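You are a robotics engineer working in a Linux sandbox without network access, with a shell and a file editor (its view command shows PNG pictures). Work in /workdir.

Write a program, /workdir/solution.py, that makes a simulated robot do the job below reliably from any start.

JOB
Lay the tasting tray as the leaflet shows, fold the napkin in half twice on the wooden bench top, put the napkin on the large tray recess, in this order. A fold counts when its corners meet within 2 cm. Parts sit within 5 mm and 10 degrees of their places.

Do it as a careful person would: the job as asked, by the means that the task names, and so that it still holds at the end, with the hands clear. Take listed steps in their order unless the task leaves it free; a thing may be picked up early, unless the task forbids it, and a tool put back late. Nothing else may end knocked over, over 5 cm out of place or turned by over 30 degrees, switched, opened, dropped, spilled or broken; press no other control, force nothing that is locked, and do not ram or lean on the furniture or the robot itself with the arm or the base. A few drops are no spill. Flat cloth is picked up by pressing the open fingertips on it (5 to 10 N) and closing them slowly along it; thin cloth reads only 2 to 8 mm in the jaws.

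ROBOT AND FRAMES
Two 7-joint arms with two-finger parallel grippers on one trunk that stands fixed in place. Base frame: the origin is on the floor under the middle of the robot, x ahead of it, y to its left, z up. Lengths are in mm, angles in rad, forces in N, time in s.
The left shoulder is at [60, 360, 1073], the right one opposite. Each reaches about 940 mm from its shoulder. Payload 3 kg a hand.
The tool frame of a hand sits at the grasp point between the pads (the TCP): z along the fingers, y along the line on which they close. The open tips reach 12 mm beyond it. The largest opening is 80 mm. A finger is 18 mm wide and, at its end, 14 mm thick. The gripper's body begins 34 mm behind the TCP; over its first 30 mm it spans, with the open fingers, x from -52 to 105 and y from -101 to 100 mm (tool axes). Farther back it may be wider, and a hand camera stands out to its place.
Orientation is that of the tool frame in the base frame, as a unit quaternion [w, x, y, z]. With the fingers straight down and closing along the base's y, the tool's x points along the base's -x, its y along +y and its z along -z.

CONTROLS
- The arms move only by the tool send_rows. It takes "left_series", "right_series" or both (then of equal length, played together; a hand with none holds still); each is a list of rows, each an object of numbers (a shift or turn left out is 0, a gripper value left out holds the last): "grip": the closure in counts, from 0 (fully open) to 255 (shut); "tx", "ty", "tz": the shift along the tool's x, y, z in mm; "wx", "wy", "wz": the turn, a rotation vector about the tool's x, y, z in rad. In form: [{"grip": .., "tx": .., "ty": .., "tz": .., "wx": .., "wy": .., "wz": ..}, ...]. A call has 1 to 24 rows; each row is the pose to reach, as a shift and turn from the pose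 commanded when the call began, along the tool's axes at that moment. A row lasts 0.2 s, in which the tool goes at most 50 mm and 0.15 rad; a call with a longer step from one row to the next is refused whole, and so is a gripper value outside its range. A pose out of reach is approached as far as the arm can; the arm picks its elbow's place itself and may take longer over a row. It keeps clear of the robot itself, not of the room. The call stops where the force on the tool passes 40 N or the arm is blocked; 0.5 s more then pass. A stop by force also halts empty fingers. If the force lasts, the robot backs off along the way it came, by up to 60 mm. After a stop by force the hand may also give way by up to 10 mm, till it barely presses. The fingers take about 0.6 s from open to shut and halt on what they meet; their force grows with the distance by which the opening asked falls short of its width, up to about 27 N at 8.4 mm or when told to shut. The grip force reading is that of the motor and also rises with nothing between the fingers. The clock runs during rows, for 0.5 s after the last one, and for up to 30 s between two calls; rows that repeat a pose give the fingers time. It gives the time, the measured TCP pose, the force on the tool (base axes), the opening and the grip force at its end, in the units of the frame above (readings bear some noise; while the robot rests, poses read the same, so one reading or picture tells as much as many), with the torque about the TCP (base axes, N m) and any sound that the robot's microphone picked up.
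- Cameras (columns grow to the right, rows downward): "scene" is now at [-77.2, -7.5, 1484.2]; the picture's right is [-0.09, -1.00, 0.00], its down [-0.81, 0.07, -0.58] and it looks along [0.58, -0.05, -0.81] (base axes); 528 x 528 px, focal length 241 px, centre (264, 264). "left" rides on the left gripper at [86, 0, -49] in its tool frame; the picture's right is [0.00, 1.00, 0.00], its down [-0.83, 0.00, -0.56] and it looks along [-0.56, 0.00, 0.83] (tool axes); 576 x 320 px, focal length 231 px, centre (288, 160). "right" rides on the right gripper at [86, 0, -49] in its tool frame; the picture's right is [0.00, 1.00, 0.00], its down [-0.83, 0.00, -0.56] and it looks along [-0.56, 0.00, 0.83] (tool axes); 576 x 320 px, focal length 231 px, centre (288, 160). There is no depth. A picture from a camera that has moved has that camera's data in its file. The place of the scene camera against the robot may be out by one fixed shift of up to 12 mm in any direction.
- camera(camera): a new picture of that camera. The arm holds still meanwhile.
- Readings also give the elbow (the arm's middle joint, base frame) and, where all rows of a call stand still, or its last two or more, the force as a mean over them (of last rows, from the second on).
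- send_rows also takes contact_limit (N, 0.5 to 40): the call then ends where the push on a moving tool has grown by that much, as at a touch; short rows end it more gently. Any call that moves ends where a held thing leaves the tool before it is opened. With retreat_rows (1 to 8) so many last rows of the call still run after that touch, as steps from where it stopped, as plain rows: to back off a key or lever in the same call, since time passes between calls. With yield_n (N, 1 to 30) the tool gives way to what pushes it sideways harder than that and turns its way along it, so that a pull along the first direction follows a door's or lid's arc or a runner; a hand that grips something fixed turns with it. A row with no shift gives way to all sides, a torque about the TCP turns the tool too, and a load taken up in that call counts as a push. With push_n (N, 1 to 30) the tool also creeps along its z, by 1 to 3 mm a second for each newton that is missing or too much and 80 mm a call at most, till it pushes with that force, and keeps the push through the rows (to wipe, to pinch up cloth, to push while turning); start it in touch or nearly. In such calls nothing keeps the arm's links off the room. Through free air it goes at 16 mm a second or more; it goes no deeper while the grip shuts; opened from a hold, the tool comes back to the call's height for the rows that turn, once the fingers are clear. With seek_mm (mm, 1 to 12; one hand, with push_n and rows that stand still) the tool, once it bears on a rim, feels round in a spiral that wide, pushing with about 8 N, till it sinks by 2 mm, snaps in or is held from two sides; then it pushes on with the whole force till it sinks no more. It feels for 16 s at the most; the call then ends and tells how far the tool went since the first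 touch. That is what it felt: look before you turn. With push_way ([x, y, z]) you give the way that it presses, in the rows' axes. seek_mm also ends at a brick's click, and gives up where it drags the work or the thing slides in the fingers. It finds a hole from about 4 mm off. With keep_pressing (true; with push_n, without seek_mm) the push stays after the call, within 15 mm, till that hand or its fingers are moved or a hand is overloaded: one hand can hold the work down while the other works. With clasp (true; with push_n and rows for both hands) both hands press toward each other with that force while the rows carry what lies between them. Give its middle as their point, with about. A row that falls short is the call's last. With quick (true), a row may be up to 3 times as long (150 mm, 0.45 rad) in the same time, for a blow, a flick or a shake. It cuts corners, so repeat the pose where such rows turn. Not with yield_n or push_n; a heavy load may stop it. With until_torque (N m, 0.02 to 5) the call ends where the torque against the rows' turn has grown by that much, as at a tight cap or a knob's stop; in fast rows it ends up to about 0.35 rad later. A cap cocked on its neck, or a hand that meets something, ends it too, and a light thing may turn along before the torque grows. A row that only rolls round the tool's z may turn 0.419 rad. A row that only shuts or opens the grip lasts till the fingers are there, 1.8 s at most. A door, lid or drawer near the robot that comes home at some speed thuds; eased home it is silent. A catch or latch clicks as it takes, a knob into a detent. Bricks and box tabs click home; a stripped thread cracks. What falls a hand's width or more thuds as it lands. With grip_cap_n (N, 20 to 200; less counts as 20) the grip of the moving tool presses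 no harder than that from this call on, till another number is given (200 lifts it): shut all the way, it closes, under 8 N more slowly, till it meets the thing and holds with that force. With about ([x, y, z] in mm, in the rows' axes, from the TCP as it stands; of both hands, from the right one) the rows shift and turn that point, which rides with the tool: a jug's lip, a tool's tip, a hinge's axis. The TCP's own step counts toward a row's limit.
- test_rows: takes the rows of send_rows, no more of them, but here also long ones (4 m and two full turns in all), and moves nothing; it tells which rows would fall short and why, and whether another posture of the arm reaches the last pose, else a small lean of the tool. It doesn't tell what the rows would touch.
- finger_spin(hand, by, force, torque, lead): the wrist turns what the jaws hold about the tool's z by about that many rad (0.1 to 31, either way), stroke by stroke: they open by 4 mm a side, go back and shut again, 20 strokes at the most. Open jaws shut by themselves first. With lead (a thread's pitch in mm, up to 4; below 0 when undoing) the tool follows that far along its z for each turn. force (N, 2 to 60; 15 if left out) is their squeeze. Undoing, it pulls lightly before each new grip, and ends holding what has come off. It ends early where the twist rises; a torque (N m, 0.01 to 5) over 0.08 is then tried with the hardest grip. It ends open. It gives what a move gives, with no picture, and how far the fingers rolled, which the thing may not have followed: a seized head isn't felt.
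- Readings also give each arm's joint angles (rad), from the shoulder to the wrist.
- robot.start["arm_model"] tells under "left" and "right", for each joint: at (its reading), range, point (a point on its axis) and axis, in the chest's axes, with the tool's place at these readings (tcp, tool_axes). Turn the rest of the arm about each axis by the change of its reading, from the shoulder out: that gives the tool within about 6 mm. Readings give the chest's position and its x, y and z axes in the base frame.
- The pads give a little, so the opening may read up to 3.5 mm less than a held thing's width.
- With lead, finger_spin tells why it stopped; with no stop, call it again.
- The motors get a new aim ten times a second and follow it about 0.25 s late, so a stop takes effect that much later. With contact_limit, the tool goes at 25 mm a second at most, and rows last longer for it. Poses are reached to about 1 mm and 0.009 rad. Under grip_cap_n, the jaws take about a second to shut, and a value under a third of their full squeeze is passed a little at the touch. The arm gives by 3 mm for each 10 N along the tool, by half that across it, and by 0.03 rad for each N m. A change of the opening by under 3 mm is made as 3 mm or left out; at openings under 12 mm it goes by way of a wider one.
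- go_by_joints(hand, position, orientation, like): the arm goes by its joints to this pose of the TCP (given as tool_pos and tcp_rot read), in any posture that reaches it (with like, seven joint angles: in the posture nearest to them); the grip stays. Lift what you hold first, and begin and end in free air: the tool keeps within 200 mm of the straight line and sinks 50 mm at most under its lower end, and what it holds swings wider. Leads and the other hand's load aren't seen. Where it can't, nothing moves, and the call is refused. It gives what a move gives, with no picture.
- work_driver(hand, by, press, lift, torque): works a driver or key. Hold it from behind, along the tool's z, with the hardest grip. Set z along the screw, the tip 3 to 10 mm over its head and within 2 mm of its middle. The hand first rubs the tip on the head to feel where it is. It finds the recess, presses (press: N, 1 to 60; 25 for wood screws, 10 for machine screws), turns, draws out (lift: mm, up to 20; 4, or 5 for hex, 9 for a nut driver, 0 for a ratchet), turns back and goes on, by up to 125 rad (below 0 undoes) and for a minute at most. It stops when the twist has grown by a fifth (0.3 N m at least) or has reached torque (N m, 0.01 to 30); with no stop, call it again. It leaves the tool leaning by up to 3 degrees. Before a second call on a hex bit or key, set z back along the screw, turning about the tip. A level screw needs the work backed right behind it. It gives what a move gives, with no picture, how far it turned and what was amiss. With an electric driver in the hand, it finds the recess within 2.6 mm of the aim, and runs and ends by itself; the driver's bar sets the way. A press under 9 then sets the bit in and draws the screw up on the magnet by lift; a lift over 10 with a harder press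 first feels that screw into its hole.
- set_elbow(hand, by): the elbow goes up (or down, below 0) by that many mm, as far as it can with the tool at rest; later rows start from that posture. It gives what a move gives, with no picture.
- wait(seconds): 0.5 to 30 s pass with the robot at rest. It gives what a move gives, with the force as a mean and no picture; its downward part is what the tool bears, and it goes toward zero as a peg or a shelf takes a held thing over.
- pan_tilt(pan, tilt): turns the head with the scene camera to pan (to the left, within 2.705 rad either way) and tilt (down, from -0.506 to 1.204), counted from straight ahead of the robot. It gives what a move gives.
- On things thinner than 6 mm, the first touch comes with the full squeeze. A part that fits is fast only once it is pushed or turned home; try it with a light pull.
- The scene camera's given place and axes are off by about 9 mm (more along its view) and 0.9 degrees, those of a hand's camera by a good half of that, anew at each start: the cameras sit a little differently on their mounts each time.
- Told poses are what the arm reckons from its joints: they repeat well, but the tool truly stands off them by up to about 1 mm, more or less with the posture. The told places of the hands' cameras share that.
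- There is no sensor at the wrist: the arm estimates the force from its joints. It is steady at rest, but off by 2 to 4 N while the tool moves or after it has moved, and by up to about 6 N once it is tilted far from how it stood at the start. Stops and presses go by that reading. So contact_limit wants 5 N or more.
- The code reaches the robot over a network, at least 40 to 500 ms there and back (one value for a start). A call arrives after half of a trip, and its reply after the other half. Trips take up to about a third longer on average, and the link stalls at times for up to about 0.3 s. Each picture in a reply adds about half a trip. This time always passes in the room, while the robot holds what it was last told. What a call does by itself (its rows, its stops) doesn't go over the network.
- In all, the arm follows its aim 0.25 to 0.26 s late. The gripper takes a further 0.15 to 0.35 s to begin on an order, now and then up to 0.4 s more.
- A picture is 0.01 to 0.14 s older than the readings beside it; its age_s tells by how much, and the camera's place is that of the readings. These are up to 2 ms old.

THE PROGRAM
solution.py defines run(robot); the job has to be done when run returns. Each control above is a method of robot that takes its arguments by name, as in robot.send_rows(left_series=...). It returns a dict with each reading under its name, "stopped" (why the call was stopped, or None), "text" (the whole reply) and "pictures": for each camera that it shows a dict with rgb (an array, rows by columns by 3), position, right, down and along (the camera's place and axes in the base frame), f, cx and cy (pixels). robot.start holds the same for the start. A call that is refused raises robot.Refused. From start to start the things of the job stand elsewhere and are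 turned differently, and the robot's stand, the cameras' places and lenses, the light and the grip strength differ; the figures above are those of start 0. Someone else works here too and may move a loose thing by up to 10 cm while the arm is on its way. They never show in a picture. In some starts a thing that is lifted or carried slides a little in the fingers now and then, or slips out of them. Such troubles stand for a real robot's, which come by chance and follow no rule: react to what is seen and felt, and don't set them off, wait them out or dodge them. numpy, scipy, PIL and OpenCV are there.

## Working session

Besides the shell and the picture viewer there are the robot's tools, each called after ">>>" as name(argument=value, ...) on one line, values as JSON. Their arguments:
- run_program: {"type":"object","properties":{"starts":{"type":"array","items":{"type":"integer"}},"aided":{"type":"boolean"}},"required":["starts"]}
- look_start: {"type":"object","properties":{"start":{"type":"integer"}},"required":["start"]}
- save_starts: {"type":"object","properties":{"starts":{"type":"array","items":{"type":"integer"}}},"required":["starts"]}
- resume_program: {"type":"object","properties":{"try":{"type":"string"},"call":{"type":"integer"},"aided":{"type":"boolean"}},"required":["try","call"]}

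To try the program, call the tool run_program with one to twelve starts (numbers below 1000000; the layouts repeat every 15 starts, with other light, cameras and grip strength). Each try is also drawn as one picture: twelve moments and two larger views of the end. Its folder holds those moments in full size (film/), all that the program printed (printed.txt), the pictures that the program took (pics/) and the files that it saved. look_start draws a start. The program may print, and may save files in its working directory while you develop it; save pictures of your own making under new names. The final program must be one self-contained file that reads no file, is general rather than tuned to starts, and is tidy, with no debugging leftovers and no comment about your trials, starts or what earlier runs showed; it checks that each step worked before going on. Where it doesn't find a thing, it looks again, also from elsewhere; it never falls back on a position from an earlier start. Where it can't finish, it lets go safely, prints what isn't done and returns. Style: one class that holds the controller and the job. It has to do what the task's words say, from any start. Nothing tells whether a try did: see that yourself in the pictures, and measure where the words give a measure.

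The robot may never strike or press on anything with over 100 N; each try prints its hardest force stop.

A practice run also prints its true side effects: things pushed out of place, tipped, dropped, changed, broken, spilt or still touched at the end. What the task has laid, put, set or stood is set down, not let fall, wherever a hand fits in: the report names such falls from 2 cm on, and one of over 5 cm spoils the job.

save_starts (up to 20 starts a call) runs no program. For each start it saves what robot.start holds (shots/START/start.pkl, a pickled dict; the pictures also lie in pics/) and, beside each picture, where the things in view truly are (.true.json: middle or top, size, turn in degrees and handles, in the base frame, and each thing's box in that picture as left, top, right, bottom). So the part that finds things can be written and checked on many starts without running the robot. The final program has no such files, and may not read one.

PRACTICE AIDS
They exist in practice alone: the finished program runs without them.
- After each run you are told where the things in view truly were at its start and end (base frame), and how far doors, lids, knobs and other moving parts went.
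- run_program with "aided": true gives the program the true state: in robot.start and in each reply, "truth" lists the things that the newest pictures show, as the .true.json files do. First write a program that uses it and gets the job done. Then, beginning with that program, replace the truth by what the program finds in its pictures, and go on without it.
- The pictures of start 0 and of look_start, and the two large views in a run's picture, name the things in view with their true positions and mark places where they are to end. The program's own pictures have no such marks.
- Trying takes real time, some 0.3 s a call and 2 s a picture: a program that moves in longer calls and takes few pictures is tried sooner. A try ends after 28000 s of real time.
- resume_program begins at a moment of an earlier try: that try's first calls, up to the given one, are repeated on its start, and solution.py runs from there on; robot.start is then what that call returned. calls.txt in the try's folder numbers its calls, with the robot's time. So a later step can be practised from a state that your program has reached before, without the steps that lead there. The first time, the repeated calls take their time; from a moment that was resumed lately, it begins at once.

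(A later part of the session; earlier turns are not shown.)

>>> run_program(starts=[0], aided=true)

```text
start 0: the program ran to its end; ended at 28 s after 29 calls; force stops 0; side effects: none; picture: runs/002_start0/film.png
truly, at the start (base frame, mm): tasting tray middle [801.0, -197.0, 747.0], turned -90.0 degrees; flavour card middle [612.0, 190.0, 773.0], turned -82.0 degrees; iced petit four middle [612.0, -121.0, 763.0], turned -117.0 degrees; iced petit four middle [702.0, 166.0, 758.0], turned -60.0 degrees; iced petit four middle [611.0, -215.0, 763.0], turned 45.0 degrees; iced petit four middle [672.0, 90.0, 761.0], turned -90.0 degrees; cake fork middle [572.0, -366.0, 746.0], turned 0.0 degrees; cake fork middle [639.0, -364.0, 746.0], turned 15.0 degrees; napkin middle [824.0, 244.0, 758.0], its own corners [[816.0, 341.0, 741.0], [766.0, 268.0, 741.0], [832.0, 112.0, 741.0], [938.0, 290.0, 741.0]], 35% lying open; wooden bench top top [874.0, 370.0, 740.0], turned -90.0 degrees; large tray recess top [802.0, -95.0, 749.0], turned -90.0 degrees; clothes peg middle [642.0, 395.0, 748.0], turned -10.0 degrees; sample plate middle [635.0, -83.0, 743.0], turned -90.0 degrees
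truly, at the end (base frame, mm): tasting tray middle [801.0, -197.0, 747.0], turned -90.0 degrees; flavour card middle [612.0, 190.0, 773.0], turned -82.0 degrees; iced petit four middle [612.0, -121.0, 763.0], turned -117.0 degrees; iced petit four middle [702.0, 166.0, 758.0], turned -60.0 degrees; iced petit four middle [611.0, -215.0, 763.0], turned 45.0 degrees; iced petit four middle [672.0, 90.0, 761.0], turned -90.0 degrees; cake fork middle [572.0, -366.0, 746.0], turned 0.0 degrees; cake fork middle [624.0, -317.0, 746.0], turned 15.0 degrees; napkin middle [824.0, 244.0, 758.0], its own corners [[816.0, 341.0, 741.0], [766.0, 268.0, 741.0], [832.0, 112.0, 741.0], [938.0, 290.0, 741.0]], 35% lying open; large tray recess top [802.0, -95.0, 749.0], turned -90.0 degrees; clothes peg middle [642.0, 395.0, 748.0], turned -10.0 degrees; sample plate middle [635.0, -83.0, 743.0], turned -90.0 degrees
ce: [0.1, -0.8, 0.3]
left_torque: [0.16, 0.11, 0.01]
left_finger_gap: 79.9
left_grasp_force: 0.0
left_joint angles: [0.185, 0.85, -0.002, 1.098, 0.035, 1.368, 0.175]
left_elbow: [346.9, 306.2, 1220.0]
right_tool_pos: [498.8, -348.8, 1047.8]
right_tcp_rot: [0.003, -0.001, 1.0, 0.0]
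right_force: [0.4, -0.3, -1.0]
right_torque: [0.11, 0.12, 0.27]
right_finger_gap: 79.9
right_grasp_force: 0.1
right_joint angles: [-0.234, -0.311, 0.25, 2.461, 0.091, 0.979, -0.049]
right_elbow: [45.1, -336.0, 1398.0]
left joints allow a turn about the tool's z of: [4.014, -2.094]
chest position: [-0.1, 0.1, 1073.1]
chest axes: [[1.0, -0.0002, 0.0], [0.0002, 1.0, 0.0], [0.0, 0.0, 1.0]]
head pan, tilt: [-0.086, 0.949] []
taken
['stopped', 'text', 'taken', 'truth', 'pictures']
clock: 26.5
left_tool_pos: [586.4, 190.4, 851.2]
left_tcp_rot: [0.002, -0.003, 1.0, -0.001]
left_force: [0.3, -1.0, 1.2]
left_torque: [0.33, 0.22, -0.11]
left_finger_gap: 79.9
left_grasp_force: 0.0
left_joint angles: [0.3, 0.365, 0.01, 2.215, -0.005, 0.56, 0.319]
left_elbow: [241.1, 303.1, 1339.0]
right_tool_pos: [498.7, -348.7, 1047.8]
right_tcp_rot: [0.003, -0.002, 1.0, 0.0]
right_force: [-1.4, 0.5, -2.3]
right_torque: [-0.07, -0.09, 0.23]
right_finger_gap: 79.9
right_grasp_force: 0.0
right_joint angles: [-0.232, -0.311, 0.248, 2.461, 0.091, 0.979, -0.049]
right_elbow: [44.0, -335.1, 1397.9]
left joints allow a turn about the tool's z of: [4.538, -2.443]
chest position: [-0.2, 0.1, 1073.1]
chest axes: [[1.0, 0.0001, 0.0], [-0.0001, 1.0, 0.0], [0.0, 0.0, 1.0]]
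head pan, tilt: [-0.086, 0.949] []
taken
['stopped', 'text', 'taken', 'truth', 'pictures']
clock: 28.1
left_tool_pos: [650.2, 189.3, 834.7]
left_tcp_rot: [-0.259, 0.003, 0.966, 0.003]
left_force: [-0.4, -1.4, -0.2]
left_torque: [0.29, 0.19, -0.18]
left_finger_gap: 79.9
left_grasp_force: 0.0
left_joint angles: [0.209, 0.812, 0.047, 1.429, 0.084, 1.412, 0.209]
left_elbow: [339.0, 296.8, 1231.2]
right_tool_pos: [498.4, -348.6, 1048.0]
right_tcp_rot: [0.003, -0.002, 1.0, 0.0]
right_force: [-0.2, 2.0, -0.5]
right_torque: [-0.28, -0.03, 0.13]
right_finger_gap: 79.9
right_grasp_force: 0.0
right_joint angles: [-0.232, -0.312, 0.25, 2.461, 0.091, 0.979, -0.047]
right_elbow: [44.0, -335.1, 1397.9]
left joints allow a turn about the tool's z of: [4.363, -2.094]
chest position: [-0.4, 0.0, 1073.1]
chest axes: [[1.0, 0.0, 0.0003], [0.0, 1.0, 0.0001], [-0.0003, -0.0001, 1.0]]
head pan, tilt: [-0.087, 0.949] []
taken
['stopped', 'text', 'taken', 'truth', 'pictures']
```

```bash
cd /workdir; ls runs/002_start0 runs/002_start0/pics runs/002_start0/film; head -30 runs/002_start0/calls.txt | cut -c1-200; python3 -c "
from PIL import Image
import glob
fs=sorted(glob.glob('runs/002_start0/pics/*right.png'))
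print(fs)
fs=[f for f in fs if '000_' not in f]
W=Image.new('RGB',(576*3,320*2))
for i,f in enumerate(fs[:5]): W.paste(Image.open(f).rotate(180),((i%3)*576,(i//3)*320))
W.save('/tmp/a.png')
"
```

```text
runs/002_start0:
calls.txt
film
film.png
pics
printed.txt
solution.py

runs/002_start0/film:
00_0s.png
01_6s.png
02_6s.png
03_13s.png
04_13s.png
05_20s.png
06_20s.png
07_27s.png
08_27s.png
09_28s.png
10_28s.png
11_28s.png

runs/002_start0/pics:
000_left.json
000_left.png
000_right.json
000_right.png
000_scene.json
000_scene.png
003_right.json
003_right.png
006_right.json
006_right.png
008_right.json
008_right.png
010_right.json
010_right.png
012_right.json
012_right.png
015_right.json
015_right.png
017_right.json
017_right.png
019_right.json
019_right.png
021_right.json
021_right.png
024_right.json
024_right.png
027_left.json
027_left.png
030_left.json
030_left.png
032_left.json
032_left.png
033_scene.json
033_scene.png
1 1.8 s send_rows
2 4.4 s send_rows
3 4.5 s camera
4 6.0 s send_rows
5 6.1 s camera
6 7.8 s send_rows
7 7.8 s camera
8 9.3 s send_rows
9 9.4 s camera
10 10.8 s send_rows
11 10.9 s camera
12 13.3 s send_rows
13 13.4 s camera
14 14.7 s send_rows
15 14.8 s camera
16 16.5 s send_rows
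17 16.6 s camera
18 18.2 s send_rows
19 18.3 s camera
20 19.8 s send_rows
21 19.9 s camera
22 22.3 s send_rows
23 24.6 s send_rows
24 24.7 s camera
25 26.5 s send_rows
26 26.6 s camera
27 28.1 s send_rows
28 28.2 s camera
29 28.3 s camera
['runs/002_start0/pics/000_right.png', 'runs/002_start0/pics/003_right.png', 'runs/002_start0/pics/006_right.png', 'runs/002_start0/pics/008_right.png', 'runs/002_start0/pics/010_right.png', 'runs/002_start0/pics/012_right.png', 'runs/002_start0/pics/015_right.png', 'runs/002_start0/pics/017_right.png', 'runs/002_start0/pics/019_right.png', 'runs/002_start0/pics/021_right.png', 'runs/002_start0/pics/024_right.png']
```

View /tmp/a.png

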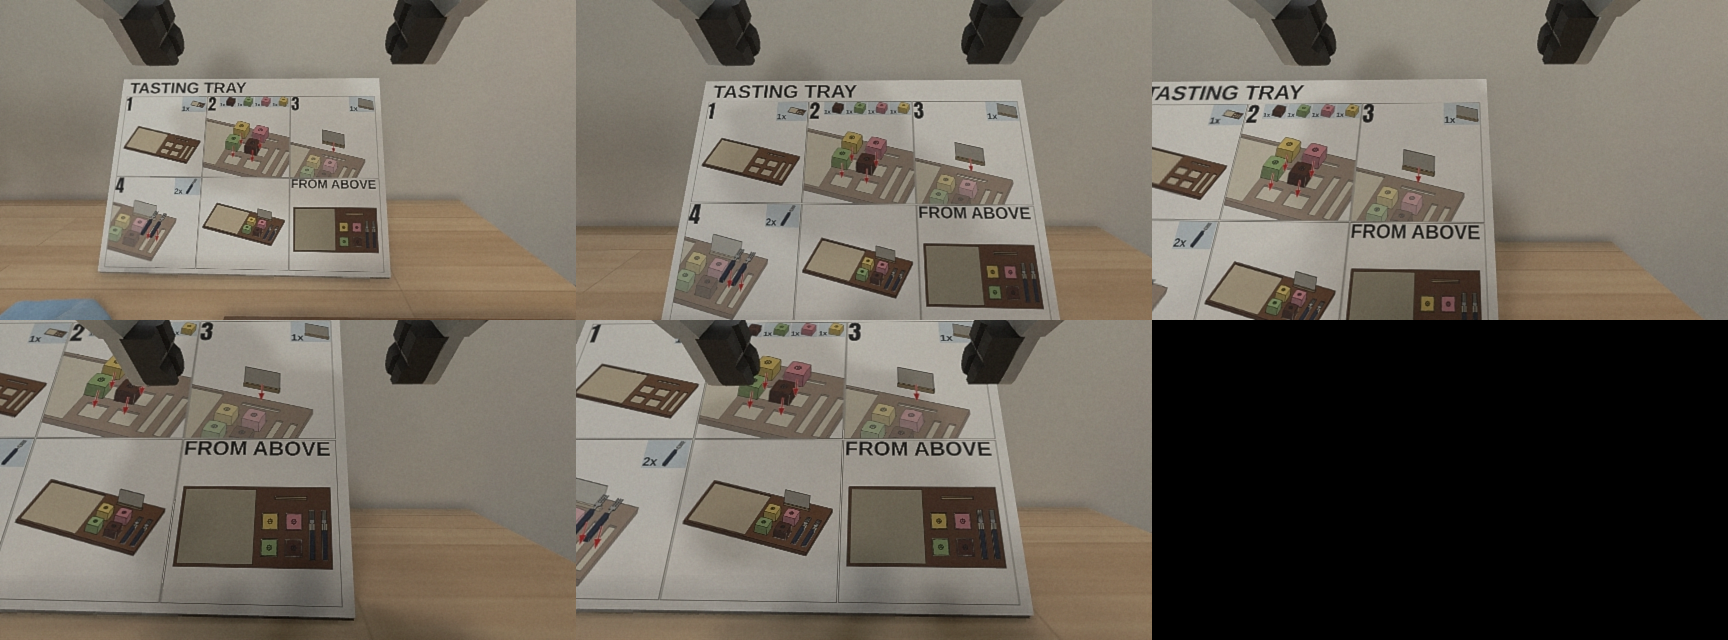

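```bash
cd /workdir; python3 -c "
from PIL import Image
import glob
fs=['015_right','017_right','019_right','021_right','024_right','027_left','030_left','032_left']
W=Image.new('RGB',(576*3,320*3))
for i,f in enumerate(fs): W.paste(Image.open(f'runs/002_start0/pics/{f}.png').rotate(180),((i%3)*576,(i//3)*320))
W.save('/tmp/a.png')
W=Image.new('RGB',(300*5,240*3))
import pickle,numpy as np
for s in range(15):
    d=pickle.load(open(f'shots/{s}/start.pkl','rb')); p=d['pictures']['scene']
    import json
    t=[t for t in json.load(open(f'shots/{s}/pics/000_scene.true.json'))['things'] if t['name']=='wooden bench top'][0]
    X=np.array([1120,t['top'][1]-420,880])-p['position']
    u=p['cx']+p['f']*X@p['right']/(X@p['along']); v=p['cy']+p['f']*X@p['down']/(X@p['along'])
    W.paste(Image.fromarray(p['rgb']).crop((int(u)-55,int(v)-44,int(u)+55,int(v)+44)).resize((300,240),Image.LANCZOS),((s%5)*300,(s//5)*240))
W.save('/tmp/b.png')
"; grep -E "tool_pos|stopped" runs/002_start0/printed.txt | head -40; head -30 runs/002_start0/printed.txt
```

```text
left_tool_pos: [599.5, 450.5, 1050.3]
right_tool_pos: [442.2, -294.5, 1003.3]
left_tool_pos: [599.5, 450.2, 1050.4]
right_tool_pos: [818.2, -59.0, 1029.4]
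['stopped', 'text', 'taken', 'truth', 'pictures']
left_tool_pos: [599.7, 450.6, 1050.1]
right_tool_pos: [891.3, 1.3, 1014.6]
['stopped', 'text', 'taken', 'truth', 'pictures']
left_tool_pos: [599.7, 450.4, 1050.2]
right_tool_pos: [927.3, -149.5, 1008.3]
['stopped', 'text', 'taken', 'truth', 'pictures']
left_tool_pos: [599.7, 450.5, 1050.1]
right_tool_pos: [928.1, -151.1, 907.1]
['stopped', 'text', 'taken', 'truth', 'pictures']
left_tool_pos: [599.2, 450.4, 1050.4]
right_tool_pos: [926.8, -76.6, 908.1]
['stopped', 'text', 'taken', 'truth', 'pictures']
left_tool_pos: [599.6, 450.1, 1050.2]
right_tool_pos: [777.5, -200.5, 937.2]
['stopped', 'text', 'taken', 'truth', 'pictures']
left_tool_pos: [599.6, 450.1, 1050.3]
right_tool_pos: [649.0, -200.2, 914.9]
['stopped', 'text', 'taken', 'truth', 'pictures']
left_tool_pos: [599.4, 450.3, 1050.3]
right_tool_pos: [650.1, -349.6, 815.1]
['stopped', 'text', 'taken', 'truth', 'pictures']
left_tool_pos: [599.3, 450.4, 1050.3]
right_tool_pos: [649.0, -150.5, 813.6]
['stopped', 'text', 'taken', 'truth', 'pictures']
left_tool_pos: [599.5, 450.6, 1050.1]
right_tool_pos: [766.6, -279.7, 852.0]
['stopped', 'text', 'taken', 'truth', 'pictures']
left_tool_pos: [599.4, 450.1, 1050.4]
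right_tool_pos: [498.4, -348.9, 1048.1]
left_tool_pos: [776.5, 220.0, 936.1]
right_tool_pos: [498.8, -348.8, 1047.8]
['stopped', 'text', 'taken', 'truth', 'pictures']
left_tool_pos: [586.4, 190.4, 851.2]
right_tool_pos: [498.7, -348.7, 1047.8]
['stopped', 'text', 'taken', 'truth', 'pictures']
clock: 1.8
left_tool_pos: [599.5, 450.5, 1050.3]
left_tcp_rot: [0.0, 0.001, 1.0, -0.002]
left_force: [-0.1, -0.7, 0.3]
left_torque: [0.23, 0.14, -0.14]
left_finger_gap: 79.9
left_grasp_force: 0.0
left_joint angles: [-0.021, 0.021, -0.148, 2.1, 0.007, 1.023, -0.175]
left_elbow: [148.2, 374.2, 1387.0]
right_tool_pos: [442.2, -294.5, 1003.3]
right_tcp_rot: [0.0, 0.001, 1.0, 0.0]
right_force: [-2.0, 0.8, -2.3]
right_torque: [-0.18, -0.14, 0.0]
right_finger_gap: 79.9
right_grasp_force: 0.0
right_joint angles: [0.093, -0.398, 0.079, 2.672, 0.04, 0.866, 0.14]
right_elbow: [13.1, -357.9, 1396.1]
left joints allow a turn about the tool's z of: [3.316, -2.094]
chest position: [-0.1, -0.1, 1073.1]
chest axes: [[1.0, 0.0001, -0.0001], [-0.0001, 1.0, 0.0002], [0.0001, -0.0002, 1.0]]
head pan, tilt: [-0.087, 0.949] []
clock: 4.4
left_tool_pos: [599.5, 450.2, 1050.4]
left_tcp_rot: [0.001, 0.0, 1.0, 0.0]
left_force: [-0.3, -0.5, -0.8]
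left_torque: [0.16, 0.13, -0.02]
left_finger_gap: 79.9
left_grasp_force: 0.2
left_joint angles: [-0.019, 0.019, -0.147, 2.101, 0.003, 1.021, -0.169]
left_elbow: [148.2, 374.2, 1387.0]
```

View /tmp/a.png

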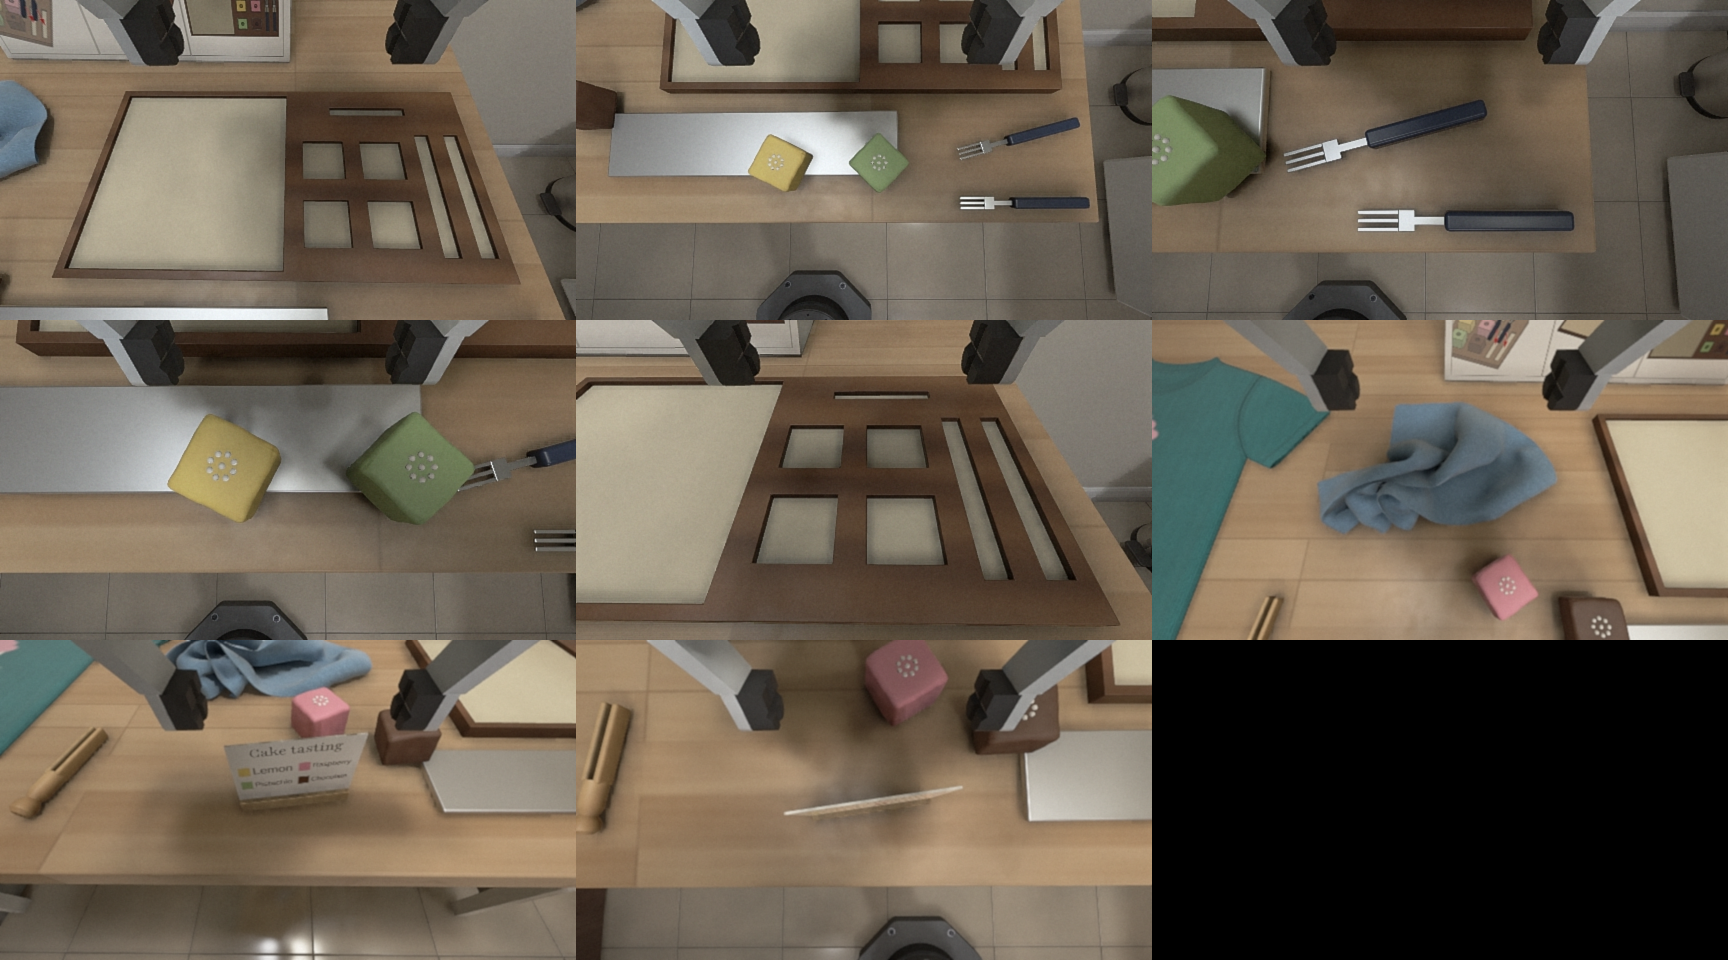

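View /tmp/b.png

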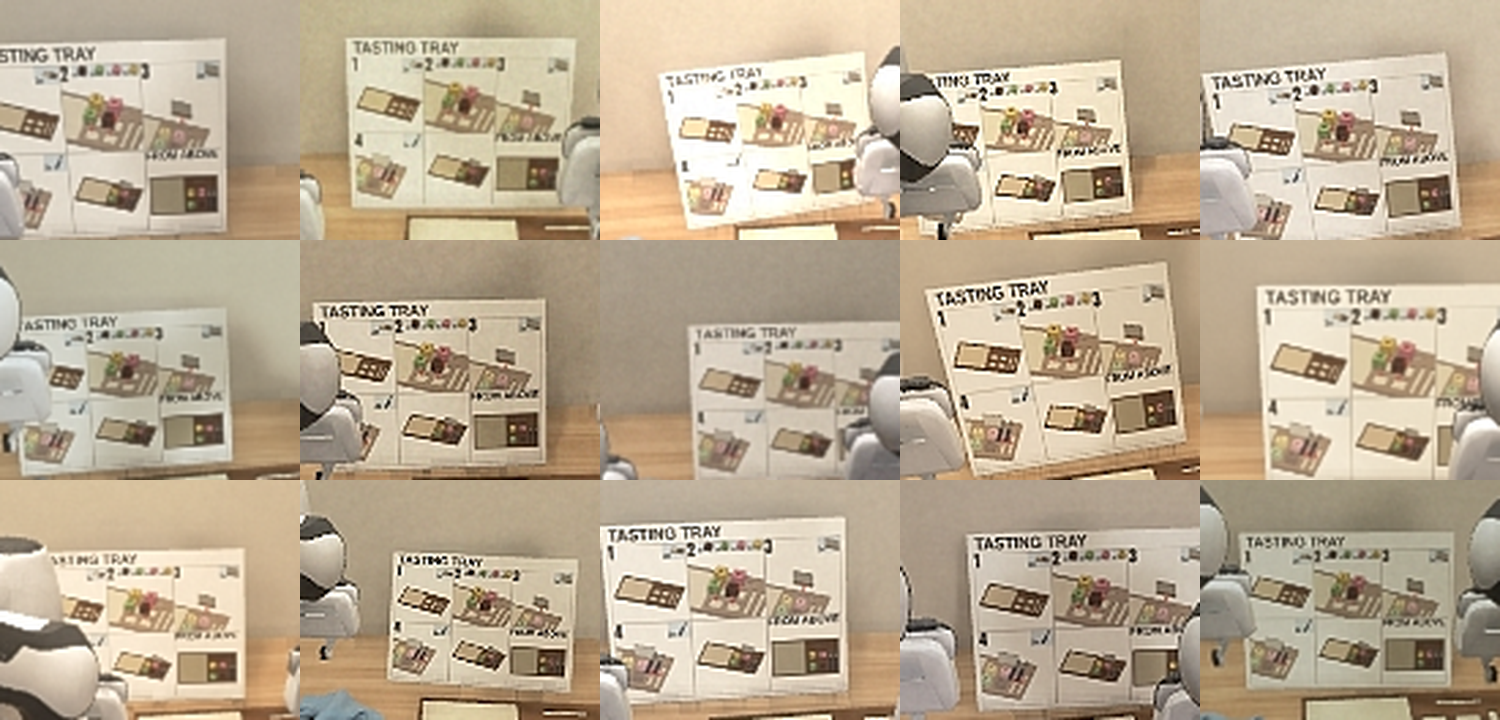

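```bash
cd /workdir; ls -la --time-style=full-iso runs/002_start0 | head; pip list 2>/dev/null; which gcc g++ cc; python3 -c "
import cv2; print(cv2.__version__)"; cat runs/002_start0/pics/015_right.json
```

```text
total 944
drwxr-xr-x 4 agent agent   4096 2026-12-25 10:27:11.826051177 +0000 .
drwxr-xr-x 3 agent agent   4096 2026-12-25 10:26:50.990050181 +0000 ..
-rw-r--r-- 1 agent agent    520 1970-01-01 00:00:00.000000000 +0000 calls.txt
drwxr-xr-x 2 agent agent   4096 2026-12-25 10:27:11.822051177 +0000 film
-rw-r--r-- 1 agent agent 923166 1970-01-01 00:00:00.000000000 +0000 film.png
drwxr-xr-x 2 agent agent   4096 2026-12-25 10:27:08.096336241 +0000 pics
-rw-r--r-- 1 agent agent  13160 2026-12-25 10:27:07.714050981 +0000 printed.txt
-rw-r--r-- 1 agent agent   1824 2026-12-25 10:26:50.999225435 +0000 solution.py
4.12.0
{"position": [701.0, -200.9, 999.4], "right": [-0.0061, 1.0, 0.0027], "down": [0.9112, 0.0045, 0.4119], "along": [0.4119, 0.005, -0.9113], "f": 231.1, "cx": 288.0, "cy": 160.0, "age_s": 0.033}which: no gcc in (/usr/local/sbin:/usr/local/bin:/usr/sbin:/usr/bin:/sbin:/bin)
which: no g++ in (/usr/local/sbin:/usr/local/bin:/usr/sbin:/usr/bin:/sbin:/bin)
which: no cc in (/usr/local/sbin:/usr/local/bin:/usr/sbin:/usr/bin:/sbin:/bin)
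```

View /workdir/runs/002_start0/film.png

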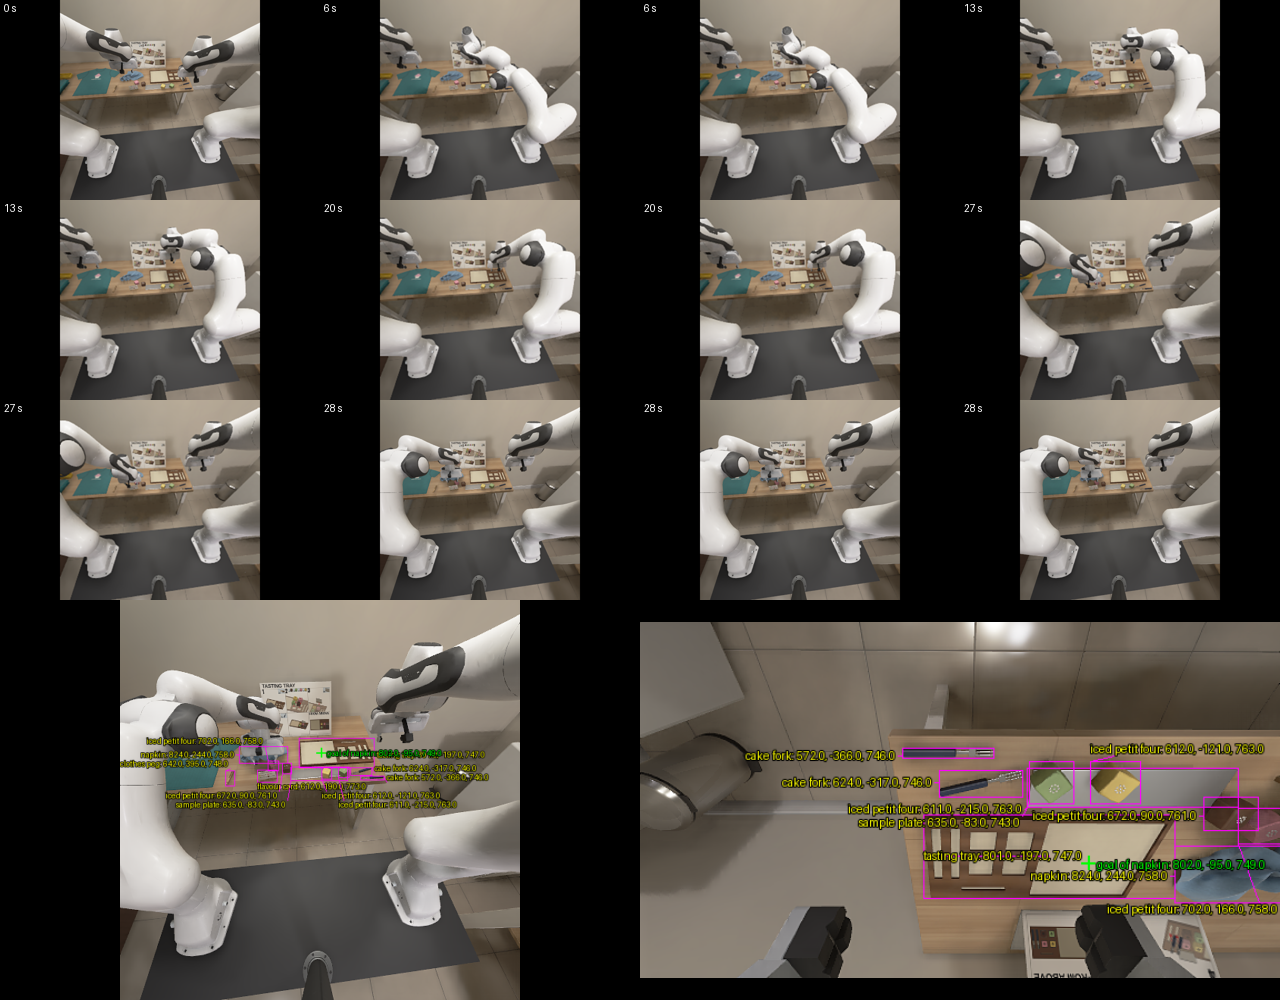

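```bash
mkdir -p /workdir/dev; cd /workdir/dev; cat > tl.py <<'EOF'
import json, glob, os, pickle, numpy as np, cv2
from PIL import Image, ImageDraw
def load(f):
    f=f[:-4] if f.endswith('.png') else f
    d=json.load(open(f+'.json'))
    for k in ('position','right','down','along'): d[k]=np.array(d[k],float)
    d['rgb']=np.array(Image.open(f+'.png').convert('RGB'))
    return d
def proj(p,X):
    X=np.asarray(X,float)-p['position']; z=X@p['along']
    return np.stack([p['cx']+p['f']*(X@p['right'])/z-0.5,p['cy']+p['f']*(X@p['down'])/z-0.5],-1)
def ortho(p,z,x0,x1,y0,y1,s=1.0):
    xs=x1-(np.arange(int((x1-x0)*s))+.5)/s; ys=y1-(np.arange(int((y1-y0)*s))+.5)/s
    X=np.stack(np.broadcast_arrays(xs[:,None],ys[None,:],z),-1)
    uv=proj(p,X).astype(np.float32)
    return cv2.remap(p['rgb'],uv[...,0],uv[...,1],cv2.INTER_CUBIC)
def sheet(ims,cols,out,labels=None,scale=1):
    ims=[Image.fromarray(i) if isinstance(i,np.ndarray) else i for i in ims]
    if scale!=1: ims=[i.resize((int(i.width*scale),int(i.height*scale)),Image.LANCZOS) for i in ims]
    w=max(i.width for i in ims); h=max(i.height for i in ims)
    W=Image.new('RGB',(w*min(cols,len(ims)),h*((len(ims)+cols-1)//cols)))
    d=ImageDraw.Draw(W)
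    for k,i in enumerate(ims):
        W.paste(i,((k%cols)*w,(k//cols)*h))
        if labels: d.text(((k%cols)*w+3,(k//cols)*h+3),str(labels[k]),fill=(255,255,0))
    W.save(out)
def grid(im,x0,x1,y0,y1,s,step=50):
    im=Image.fromarray(im); d=ImageDraw.Draw(im)
    for x in range(int(np.ceil(x0/step)*step),int(x1)+1,step):
        v=(x1-x)*s; d.line([(0,v),(8,v)],fill=(255,0,0)); d.text((10,v-5),str(x),fill=(255,0,0))
    for y in range(int(np.ceil(y0/step)*step),int(y1)+1,step):
        u=(y1-y)*s; d.line([(u,0),(u,8)],fill=(255,0,0)); d.text((u-8,10),str(y),fill=(255,0,0))
    return im
EOF
python3 -c "
from tl import *
a=load('../runs/002_start0/pics/015_right'); b=load('../runs/002_start0/pics/024_right')
box=(680,925,-425,-160)
sheet([grid(ortho(p,754,*box,3),*box,3,20) for p in (a,b)],2,'/tmp/a.png')
"
```

```text
(no output)
```

View /tmp/a.png

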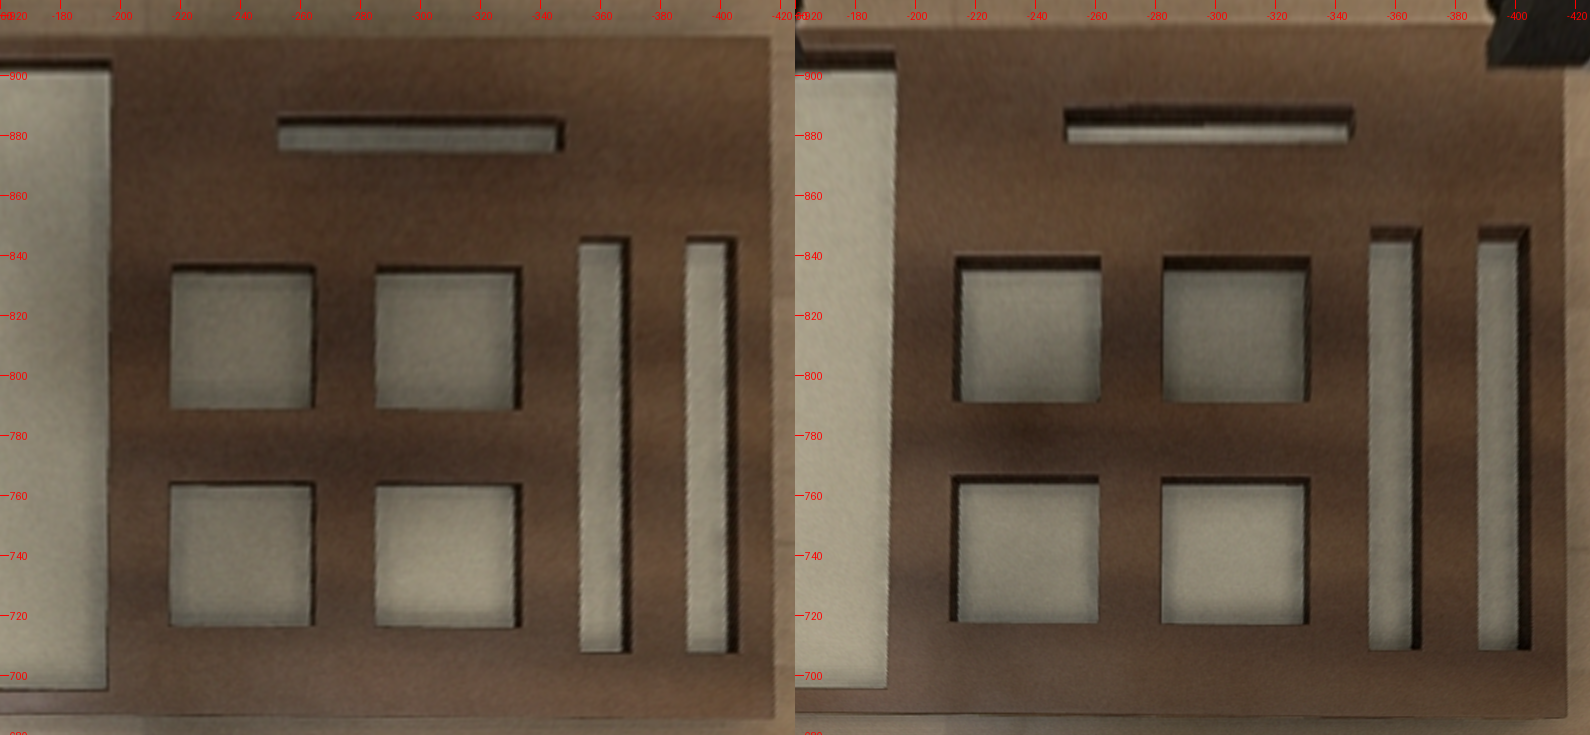

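```bash
cd /workdir
cat > dev/base0.py <<'EOF'
import numpy as np
from scipy.spatial.transform import Rotation as Rot
DOWN = np.diag([-1.0, 1.0, -1.0])
def quat(R):
    x,y,z,w = Rot.from_matrix(R).as_quat(); return [float(w),float(x),float(y),float(z)]
def mat(q):
    return Rot.from_quat([q[1],q[2],q[3],q[0]]).as_matrix()
def ori(yaw=0,pitch=0):
    return Rot.from_euler('z',yaw,degrees=True).as_matrix()@Rot.from_euler('y',-pitch,degrees=True).as_matrix()@DOWN
class C:
    def __init__(s,robot):
        s.r=robot; s.last=robot.start
    def pose(s,h): return np.array(s.last[h+'_tool_pos']), mat(s.last[h+'_tcp_rot'])
    def say(s,h,tag=''):
        l=s.last; print(tag,l['clock'],h,l[h+'_tool_pos'],'F',l[h+'_force'],'gap',l[h+'_finger_gap'],l[h+'_grasp_force'],l['stopped'],'|',[x for x in l['text'].split('\n') if not x.startswith(('left','right','chest','head','clock'))])
    def move(s,h,p,R=None,step=45,**kw):
        p0,R0=s.pose(h)
        if R is None: R=R0
        d=R0.T@(np.array(p)-p0); w=Rot.from_matrix(R0.T@R).as_rotvec()
        n=int(max(np.linalg.norm(d)/step,np.linalg.norm(w)/0.14))+1
        if n>24:
            s.move(h,p0+R0@d/2,R0@Rot.from_rotvec(w/2).as_matrix(),step,**kw); return s.move(h,p,R,step,**kw)
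        rows=[dict(zip(('tx','ty','tz','wx','wy','wz'),map(float,np.r_[d,w]*(i+1)/n))) for i in range(n)]
        s.last=s.r.send_rows(**{h+'_series':rows},**kw); s.say(h,'move')
    def grip(s,h,g,n=1,**kw):
        g0=255*(1-s.last[h+'_finger_gap']/80)
        s.last=s.r.send_rows(**{h+'_series':[{'grip':float(np.clip(g0+(g-g0)*(i+1)/n,0,255))} for i in range(n)]},**kw); s.say(h,'grip')
    def cam(s,h):
        o=s.r.camera(camera=h)
        for t in o.get('truth',[]):
            if t['name']=='napkin': print('   ',h,{k:v for k,v in t.items() if k not in('name','box')})
        return o
    def look(s,h,campos,yaw,pitch):
        R=ori(yaw,pitch)
        s.move(h,np.array(campos)-R@np.array([86,0,-49]),R)
        return s.cam(h)
EOF
cat dev/base0.py - > solution.py <<'EOF'
def run(robot):
    c=C(robot)
    print(robot.start['truth'])
    c.look('left',[720,240,980],0,-10)
    c.look('left',[720,240,880],0,0)
    c.move('left',[810,240,850],ori(0,0))
    c.grip('left',60)
    c.move('left',[810,240,790])
    c.move('left',[810,240,748],step=5,contact_limit=7)
    c.cam('left')
    c.grip('left',255,8)
    c.cam('left')
    c.move('left',[800,240,900],step=25)
    c.cam('left')
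    c.move('left',[720,200,1130],step=25)
    c.cam('left'); c.cam('scene')
    c.look('right',[520,-120,1000],55,55)
    c.look('right',[560,-40,950],55,55)
    c.move('left',[720,200,1130],ori(90,0))
    c.cam('right');c.cam('scene')
    c.move('left',[720,200,1130],ori(-60,0))
    c.cam('right');c.cam('scene')
EOF
```

```text
(no output)
```

>>> run_program(starts=[11], aided=true)

```text
start 11: the program ran to its end; ended at 41 s after 26 calls; force stops 0; side effects: tas napkin is still touched; picture: runs/003_start11/film.png
truly, at the start (base frame, mm): tasting tray middle [802.0, -195.0, 747.0], turned -92.0 degrees; flavour card middle [642.0, 214.0, 773.0], turned -106.0 degrees; iced petit four middle [627.0, -134.0, 763.0], turned -86.0 degrees; iced petit four middle [595.0, -62.0, 764.0], turned 7.0 degrees; iced petit four middle [597.0, -199.0, 763.0], turned -29.0 degrees; iced petit four middle [730.0, 84.0, 757.0], turned 115.0 degrees; cake fork middle [603.0, -347.0, 746.0], turned -1.0 degrees; cake fork middle [648.0, -365.0, 746.0], turned -178.0 degrees; napkin middle [828.0, 239.0, 756.0], its own corners [[828.0, 339.0, 741.0], [780.0, 252.0, 741.0], [849.0, 113.0, 742.0], [926.0, 282.0, 741.0]], 31% lying open; wooden bench top top [874.0, 370.0, 740.0], turned -90.0 degrees; large tray recess top [806.0, -93.0, 749.0], turned -92.0 degrees; clothes peg middle [642.0, 395.0, 748.0], turned -10.0 degrees; sample plate middle [627.0, -95.0, 743.0], turned -90.0 degrees
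truly, at the end (base frame, mm): tasting tray middle [802.0, -195.0, 747.0], turned -92.0 degrees; flavour card middle [642.0, 214.0, 773.0], turned -106.0 degrees; iced petit four middle [627.0, -134.0, 763.0], turned -86.0 degrees; iced petit four middle [595.0, -62.0, 764.0], turned 7.0 degrees; iced petit four middle [597.0, -199.0, 763.0], turned -29.0 degrees; iced petit four middle [730.0, 84.0, 757.0], turned 115.0 degrees; cake fork middle [603.0, -347.0, 746.0], turned -1.0 degrees; cake fork middle [648.0, -365.0, 746.0], turned -178.0 degrees; napkin middle [724.0, 189.0, 1068.0], its own corners [[764.0, 192.0, 990.0], [717.0, 222.0, 999.0], [709.0, 181.0, 966.0], [772.0, 170.0, 1022.0]], 10% lying open; wooden bench top top [874.0, 370.0, 740.0], turned -90.0 degrees; large tray recess top [806.0, -93.0, 749.0], turned -92.0 degrees; sample plate middle [627.0, -95.0, 743.0], turned -90.0 degrees; clothes peg middle [642.0, 395.0, 748.0], turned -10.0 degrees
, 207.0, 1001.0], [732.0, 182.0, 969.0], [773.0, 232.0, 1024.0]], 'lies_open': 0.1}
    scene {'centre': [732.0, 198.0, 1070.0], 'corners': [[708.0, 150.0, 999.0], [804.0, 146.0, 1065.0], [775.0, 240.0, 1075.0], [699.0, 244.0, 1012.0]], 'top_z': 1150.0, 'own_corners': [[747.0, 241.0, 993.0], [700.0, 207.0, 1001.0], [733.0, 182.0, 969.0], [775.0, 232.0, 1024.0]], 'lies_open': 0.1}
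move 29.3 right [571.1, -47.6, 1042.2] F [3.4, -0.5, -0.8] gap 79.9 0.1 None | []
    right {'centre': [732.0, 198.0, 1070.0], 'corners': [[707.0, 148.0, 1000.0], [804.0, 145.0, 1066.0], [773.0, 239.0, 1075.0], [698.0, 242.0, 1012.0]], 'top_z': 1150.0, 'own_corners': [[747.0, 238.0, 992.0], [700.0, 205.0, 1001.0], [732.0, 179.0, 969.0], [772.0, 231.0, 1024.0]], 'lies_open': 0.1}
move 31.3 right [611.4, 33.7, 992.8] F [2.3, -2.8, -0.9] gap 79.9 0.0 None | []
    right {'centre': [732.0, 198.0, 1070.0], 'corners': [[707.0, 148.0, 1000.0], [804.0, 146.0, 1065.0], [773.0, 240.0, 1075.0], [698.0, 243.0, 1012.0]], 'top_z': 1150.0, 'own_corners': [[747.0, 239.0, 992.0], [699.0, 206.0, 1001.0], [732.0, 180.0, 969.0], [772.0, 232.0, 1024.0]], 'lies_open': 0.1}
move 35.0 left [720.2, 200.1, 1130.0] F [-1.4, 0.7, 1.4] gap 3.2 30.9 None | []
    right {'centre': [723.0, 213.0, 1068.0], 'corners': [[679.0, 181.0, 1022.0], [771.0, 189.0, 998.0], [777.0, 284.0, 1064.0], [683.0, 258.0, 1075.0]], 'top_z': 1149.0, 'own_corners': [[686.0, 229.0, 991.0], [716.0, 178.0, 1000.0], [738.0, 213.0, 968.0], [690.0, 257.0, 1024.0]], 'lies_open': 0.1}
    scene {'centre': [723.0, 213.0, 1068.0], 'corners': [[678.0, 181.0, 1023.0], [770.0, 190.0, 997.0], [776.0, 285.0, 1064.0], [682.0, 256.0, 1075.0]], 'top_z': 1149.0, 'own_corners': [[684.0, 229.0, 991.0], [715.0, 179.0, 999.0], [736.0, 214.0, 967.0], [689.0, 255.0, 1024.0]], 'lies_open': 0.1}
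move 40.3 left [720.5, 200.9, 1129.8] F [0.1, -0.2, 0.5] gap 3.2 31.2 None | []
    right {'centre': [724.0, 189.0, 1068.0], 'corners': [[712.0, 102.0, 1063.0], [780.0, 176.0, 1085.0], [748.0, 238.0, 1010.0], [667.0, 177.0, 1008.0]], 'top_z': 1149.0, 'own_corners': [[763.0, 192.0, 990.0], [717.0, 222.0, 999.0], [709.0, 181.0, 966.0], [772.0, 170.0, 1022.0]], 'lies_open': 0.1}
    scene {'centre': [724.0, 189.0, 1068.0], 'corners': [[712.0, 102.0, 1062.0], [780.0, 172.0, 1073.0], [750.0, 238.0, 1010.0], [668.0, 177.0, 1008.0]], 'top_z': 1149.0, 'own_corners': [[765.0, 192.0, 990.0], [718.0, 222.0, 999.0], [710.0, 181.0, 966.0], [773.0, 170.0, 1022.0]], 'lies_open': 0.1}
```

```bash
cd /workdir/dev; cat > show.py <<'EOF'
import sys
from tl import *
# show.py run pattern cols scale [first last]
run=sorted(glob.glob('/workdir/runs/'+sys.argv[1]+'*'))[-1]
fs=[f for f in sorted(glob.glob(run+'/pics/'+sys.argv[2]+'.png')) if '/000_' not in f]
if len(sys.argv)>5: fs=[f for f in fs if int(sys.argv[5])<=int(os.path.basename(f).split('_')[0])<=int(sys.argv[6])]
ims=[]
for f in fs:
    im=Image.open(f).convert('RGB')
    if 'scene' in f: im=im.crop((100,40,388,200)).resize((576,320),Image.LANCZOS)
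    else:
        d=json.load(open(f[:-4]+'.json'))
        if d['down'][2]+d['down'][0]*0.5>0: im=im.rotate(180)
    ims.append(im)
sheet(ims,int(sys.argv[3]),'/tmp/a.png',[os.path.basename(f)[:-4] for f in fs],float(sys.argv[4]))
EOF
python3 show.py 003 '*' 3 0.9; grep -v "^ " ../runs/003*/printed.txt | tail -n +2 | cut -c1-200; ls -l --time-style=full-iso ../runs/003*/ | grep -E "solution|printed"
```

```text
move 1.9 left [796.3, 240.8, 916.4] F [0.6, -0.5, 1.4] gap 79.9 0.1 None | []
move 3.5 left [806.3, 239.0, 832.7] F [0.0, 2.2, 0.2] gap 79.9 0.0 None | []
move 4.9 left [809.6, 240.8, 848.2] F [0.6, 0.8, 1.2] gap 79.9 0.1 None | []
grip 6.3 left [809.6, 240.7, 848.5] F [0.9, 0.8, 1.8] gap 60.8 0.1 None | []
move 7.6 left [809.9, 239.9, 790.3] F [-0.7, 0.0, -0.3] gap 60.8 0.1 None | []
move 10.3 left [811.3, 239.2, 757.1] F [-0.2, 0.7, 2.4] gap 60.8 0.1 stopped in row 9 (left hand): the force on the tool changed by as much as was asked; the commanded pose now lies on the row's line,
grip 19.4 left [810.4, 239.4, 758.2] F [1.0, -1.7, 3.8] gap 6.8 5.4 None | []
move 21.8 left [799.6, 240.4, 897.2] F [0.2, 0.1, -0.9] gap 3.2 31.1 None | []
move 25.0 left [719.3, 200.6, 1130.7] F [-0.5, 0.3, -1.4] gap 3.2 30.6 None | []
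move 29.3 right [571.1, -47.6, 1042.2] F [3.4, -0.5, -0.8] gap 79.9 0.1 None | []
move 31.3 right [611.4, 33.7, 992.8] F [2.3, -2.8, -0.9] gap 79.9 0.0 None | []
move 35.0 left [720.2, 200.1, 1130.0] F [-1.4, 0.7, 1.4] gap 3.2 30.9 None | []
move 40.3 left [720.5, 200.9, 1129.8] F [0.1, -0.2, 0.5] gap 3.2 31.2 None | []
-rw-r--r-- 1 agent agent   7125 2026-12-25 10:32:33.090066536 +0000 printed.txt
-rw-r--r-- 1 agent agent   2667 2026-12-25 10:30:53.727126637 +0000 solution.py
```

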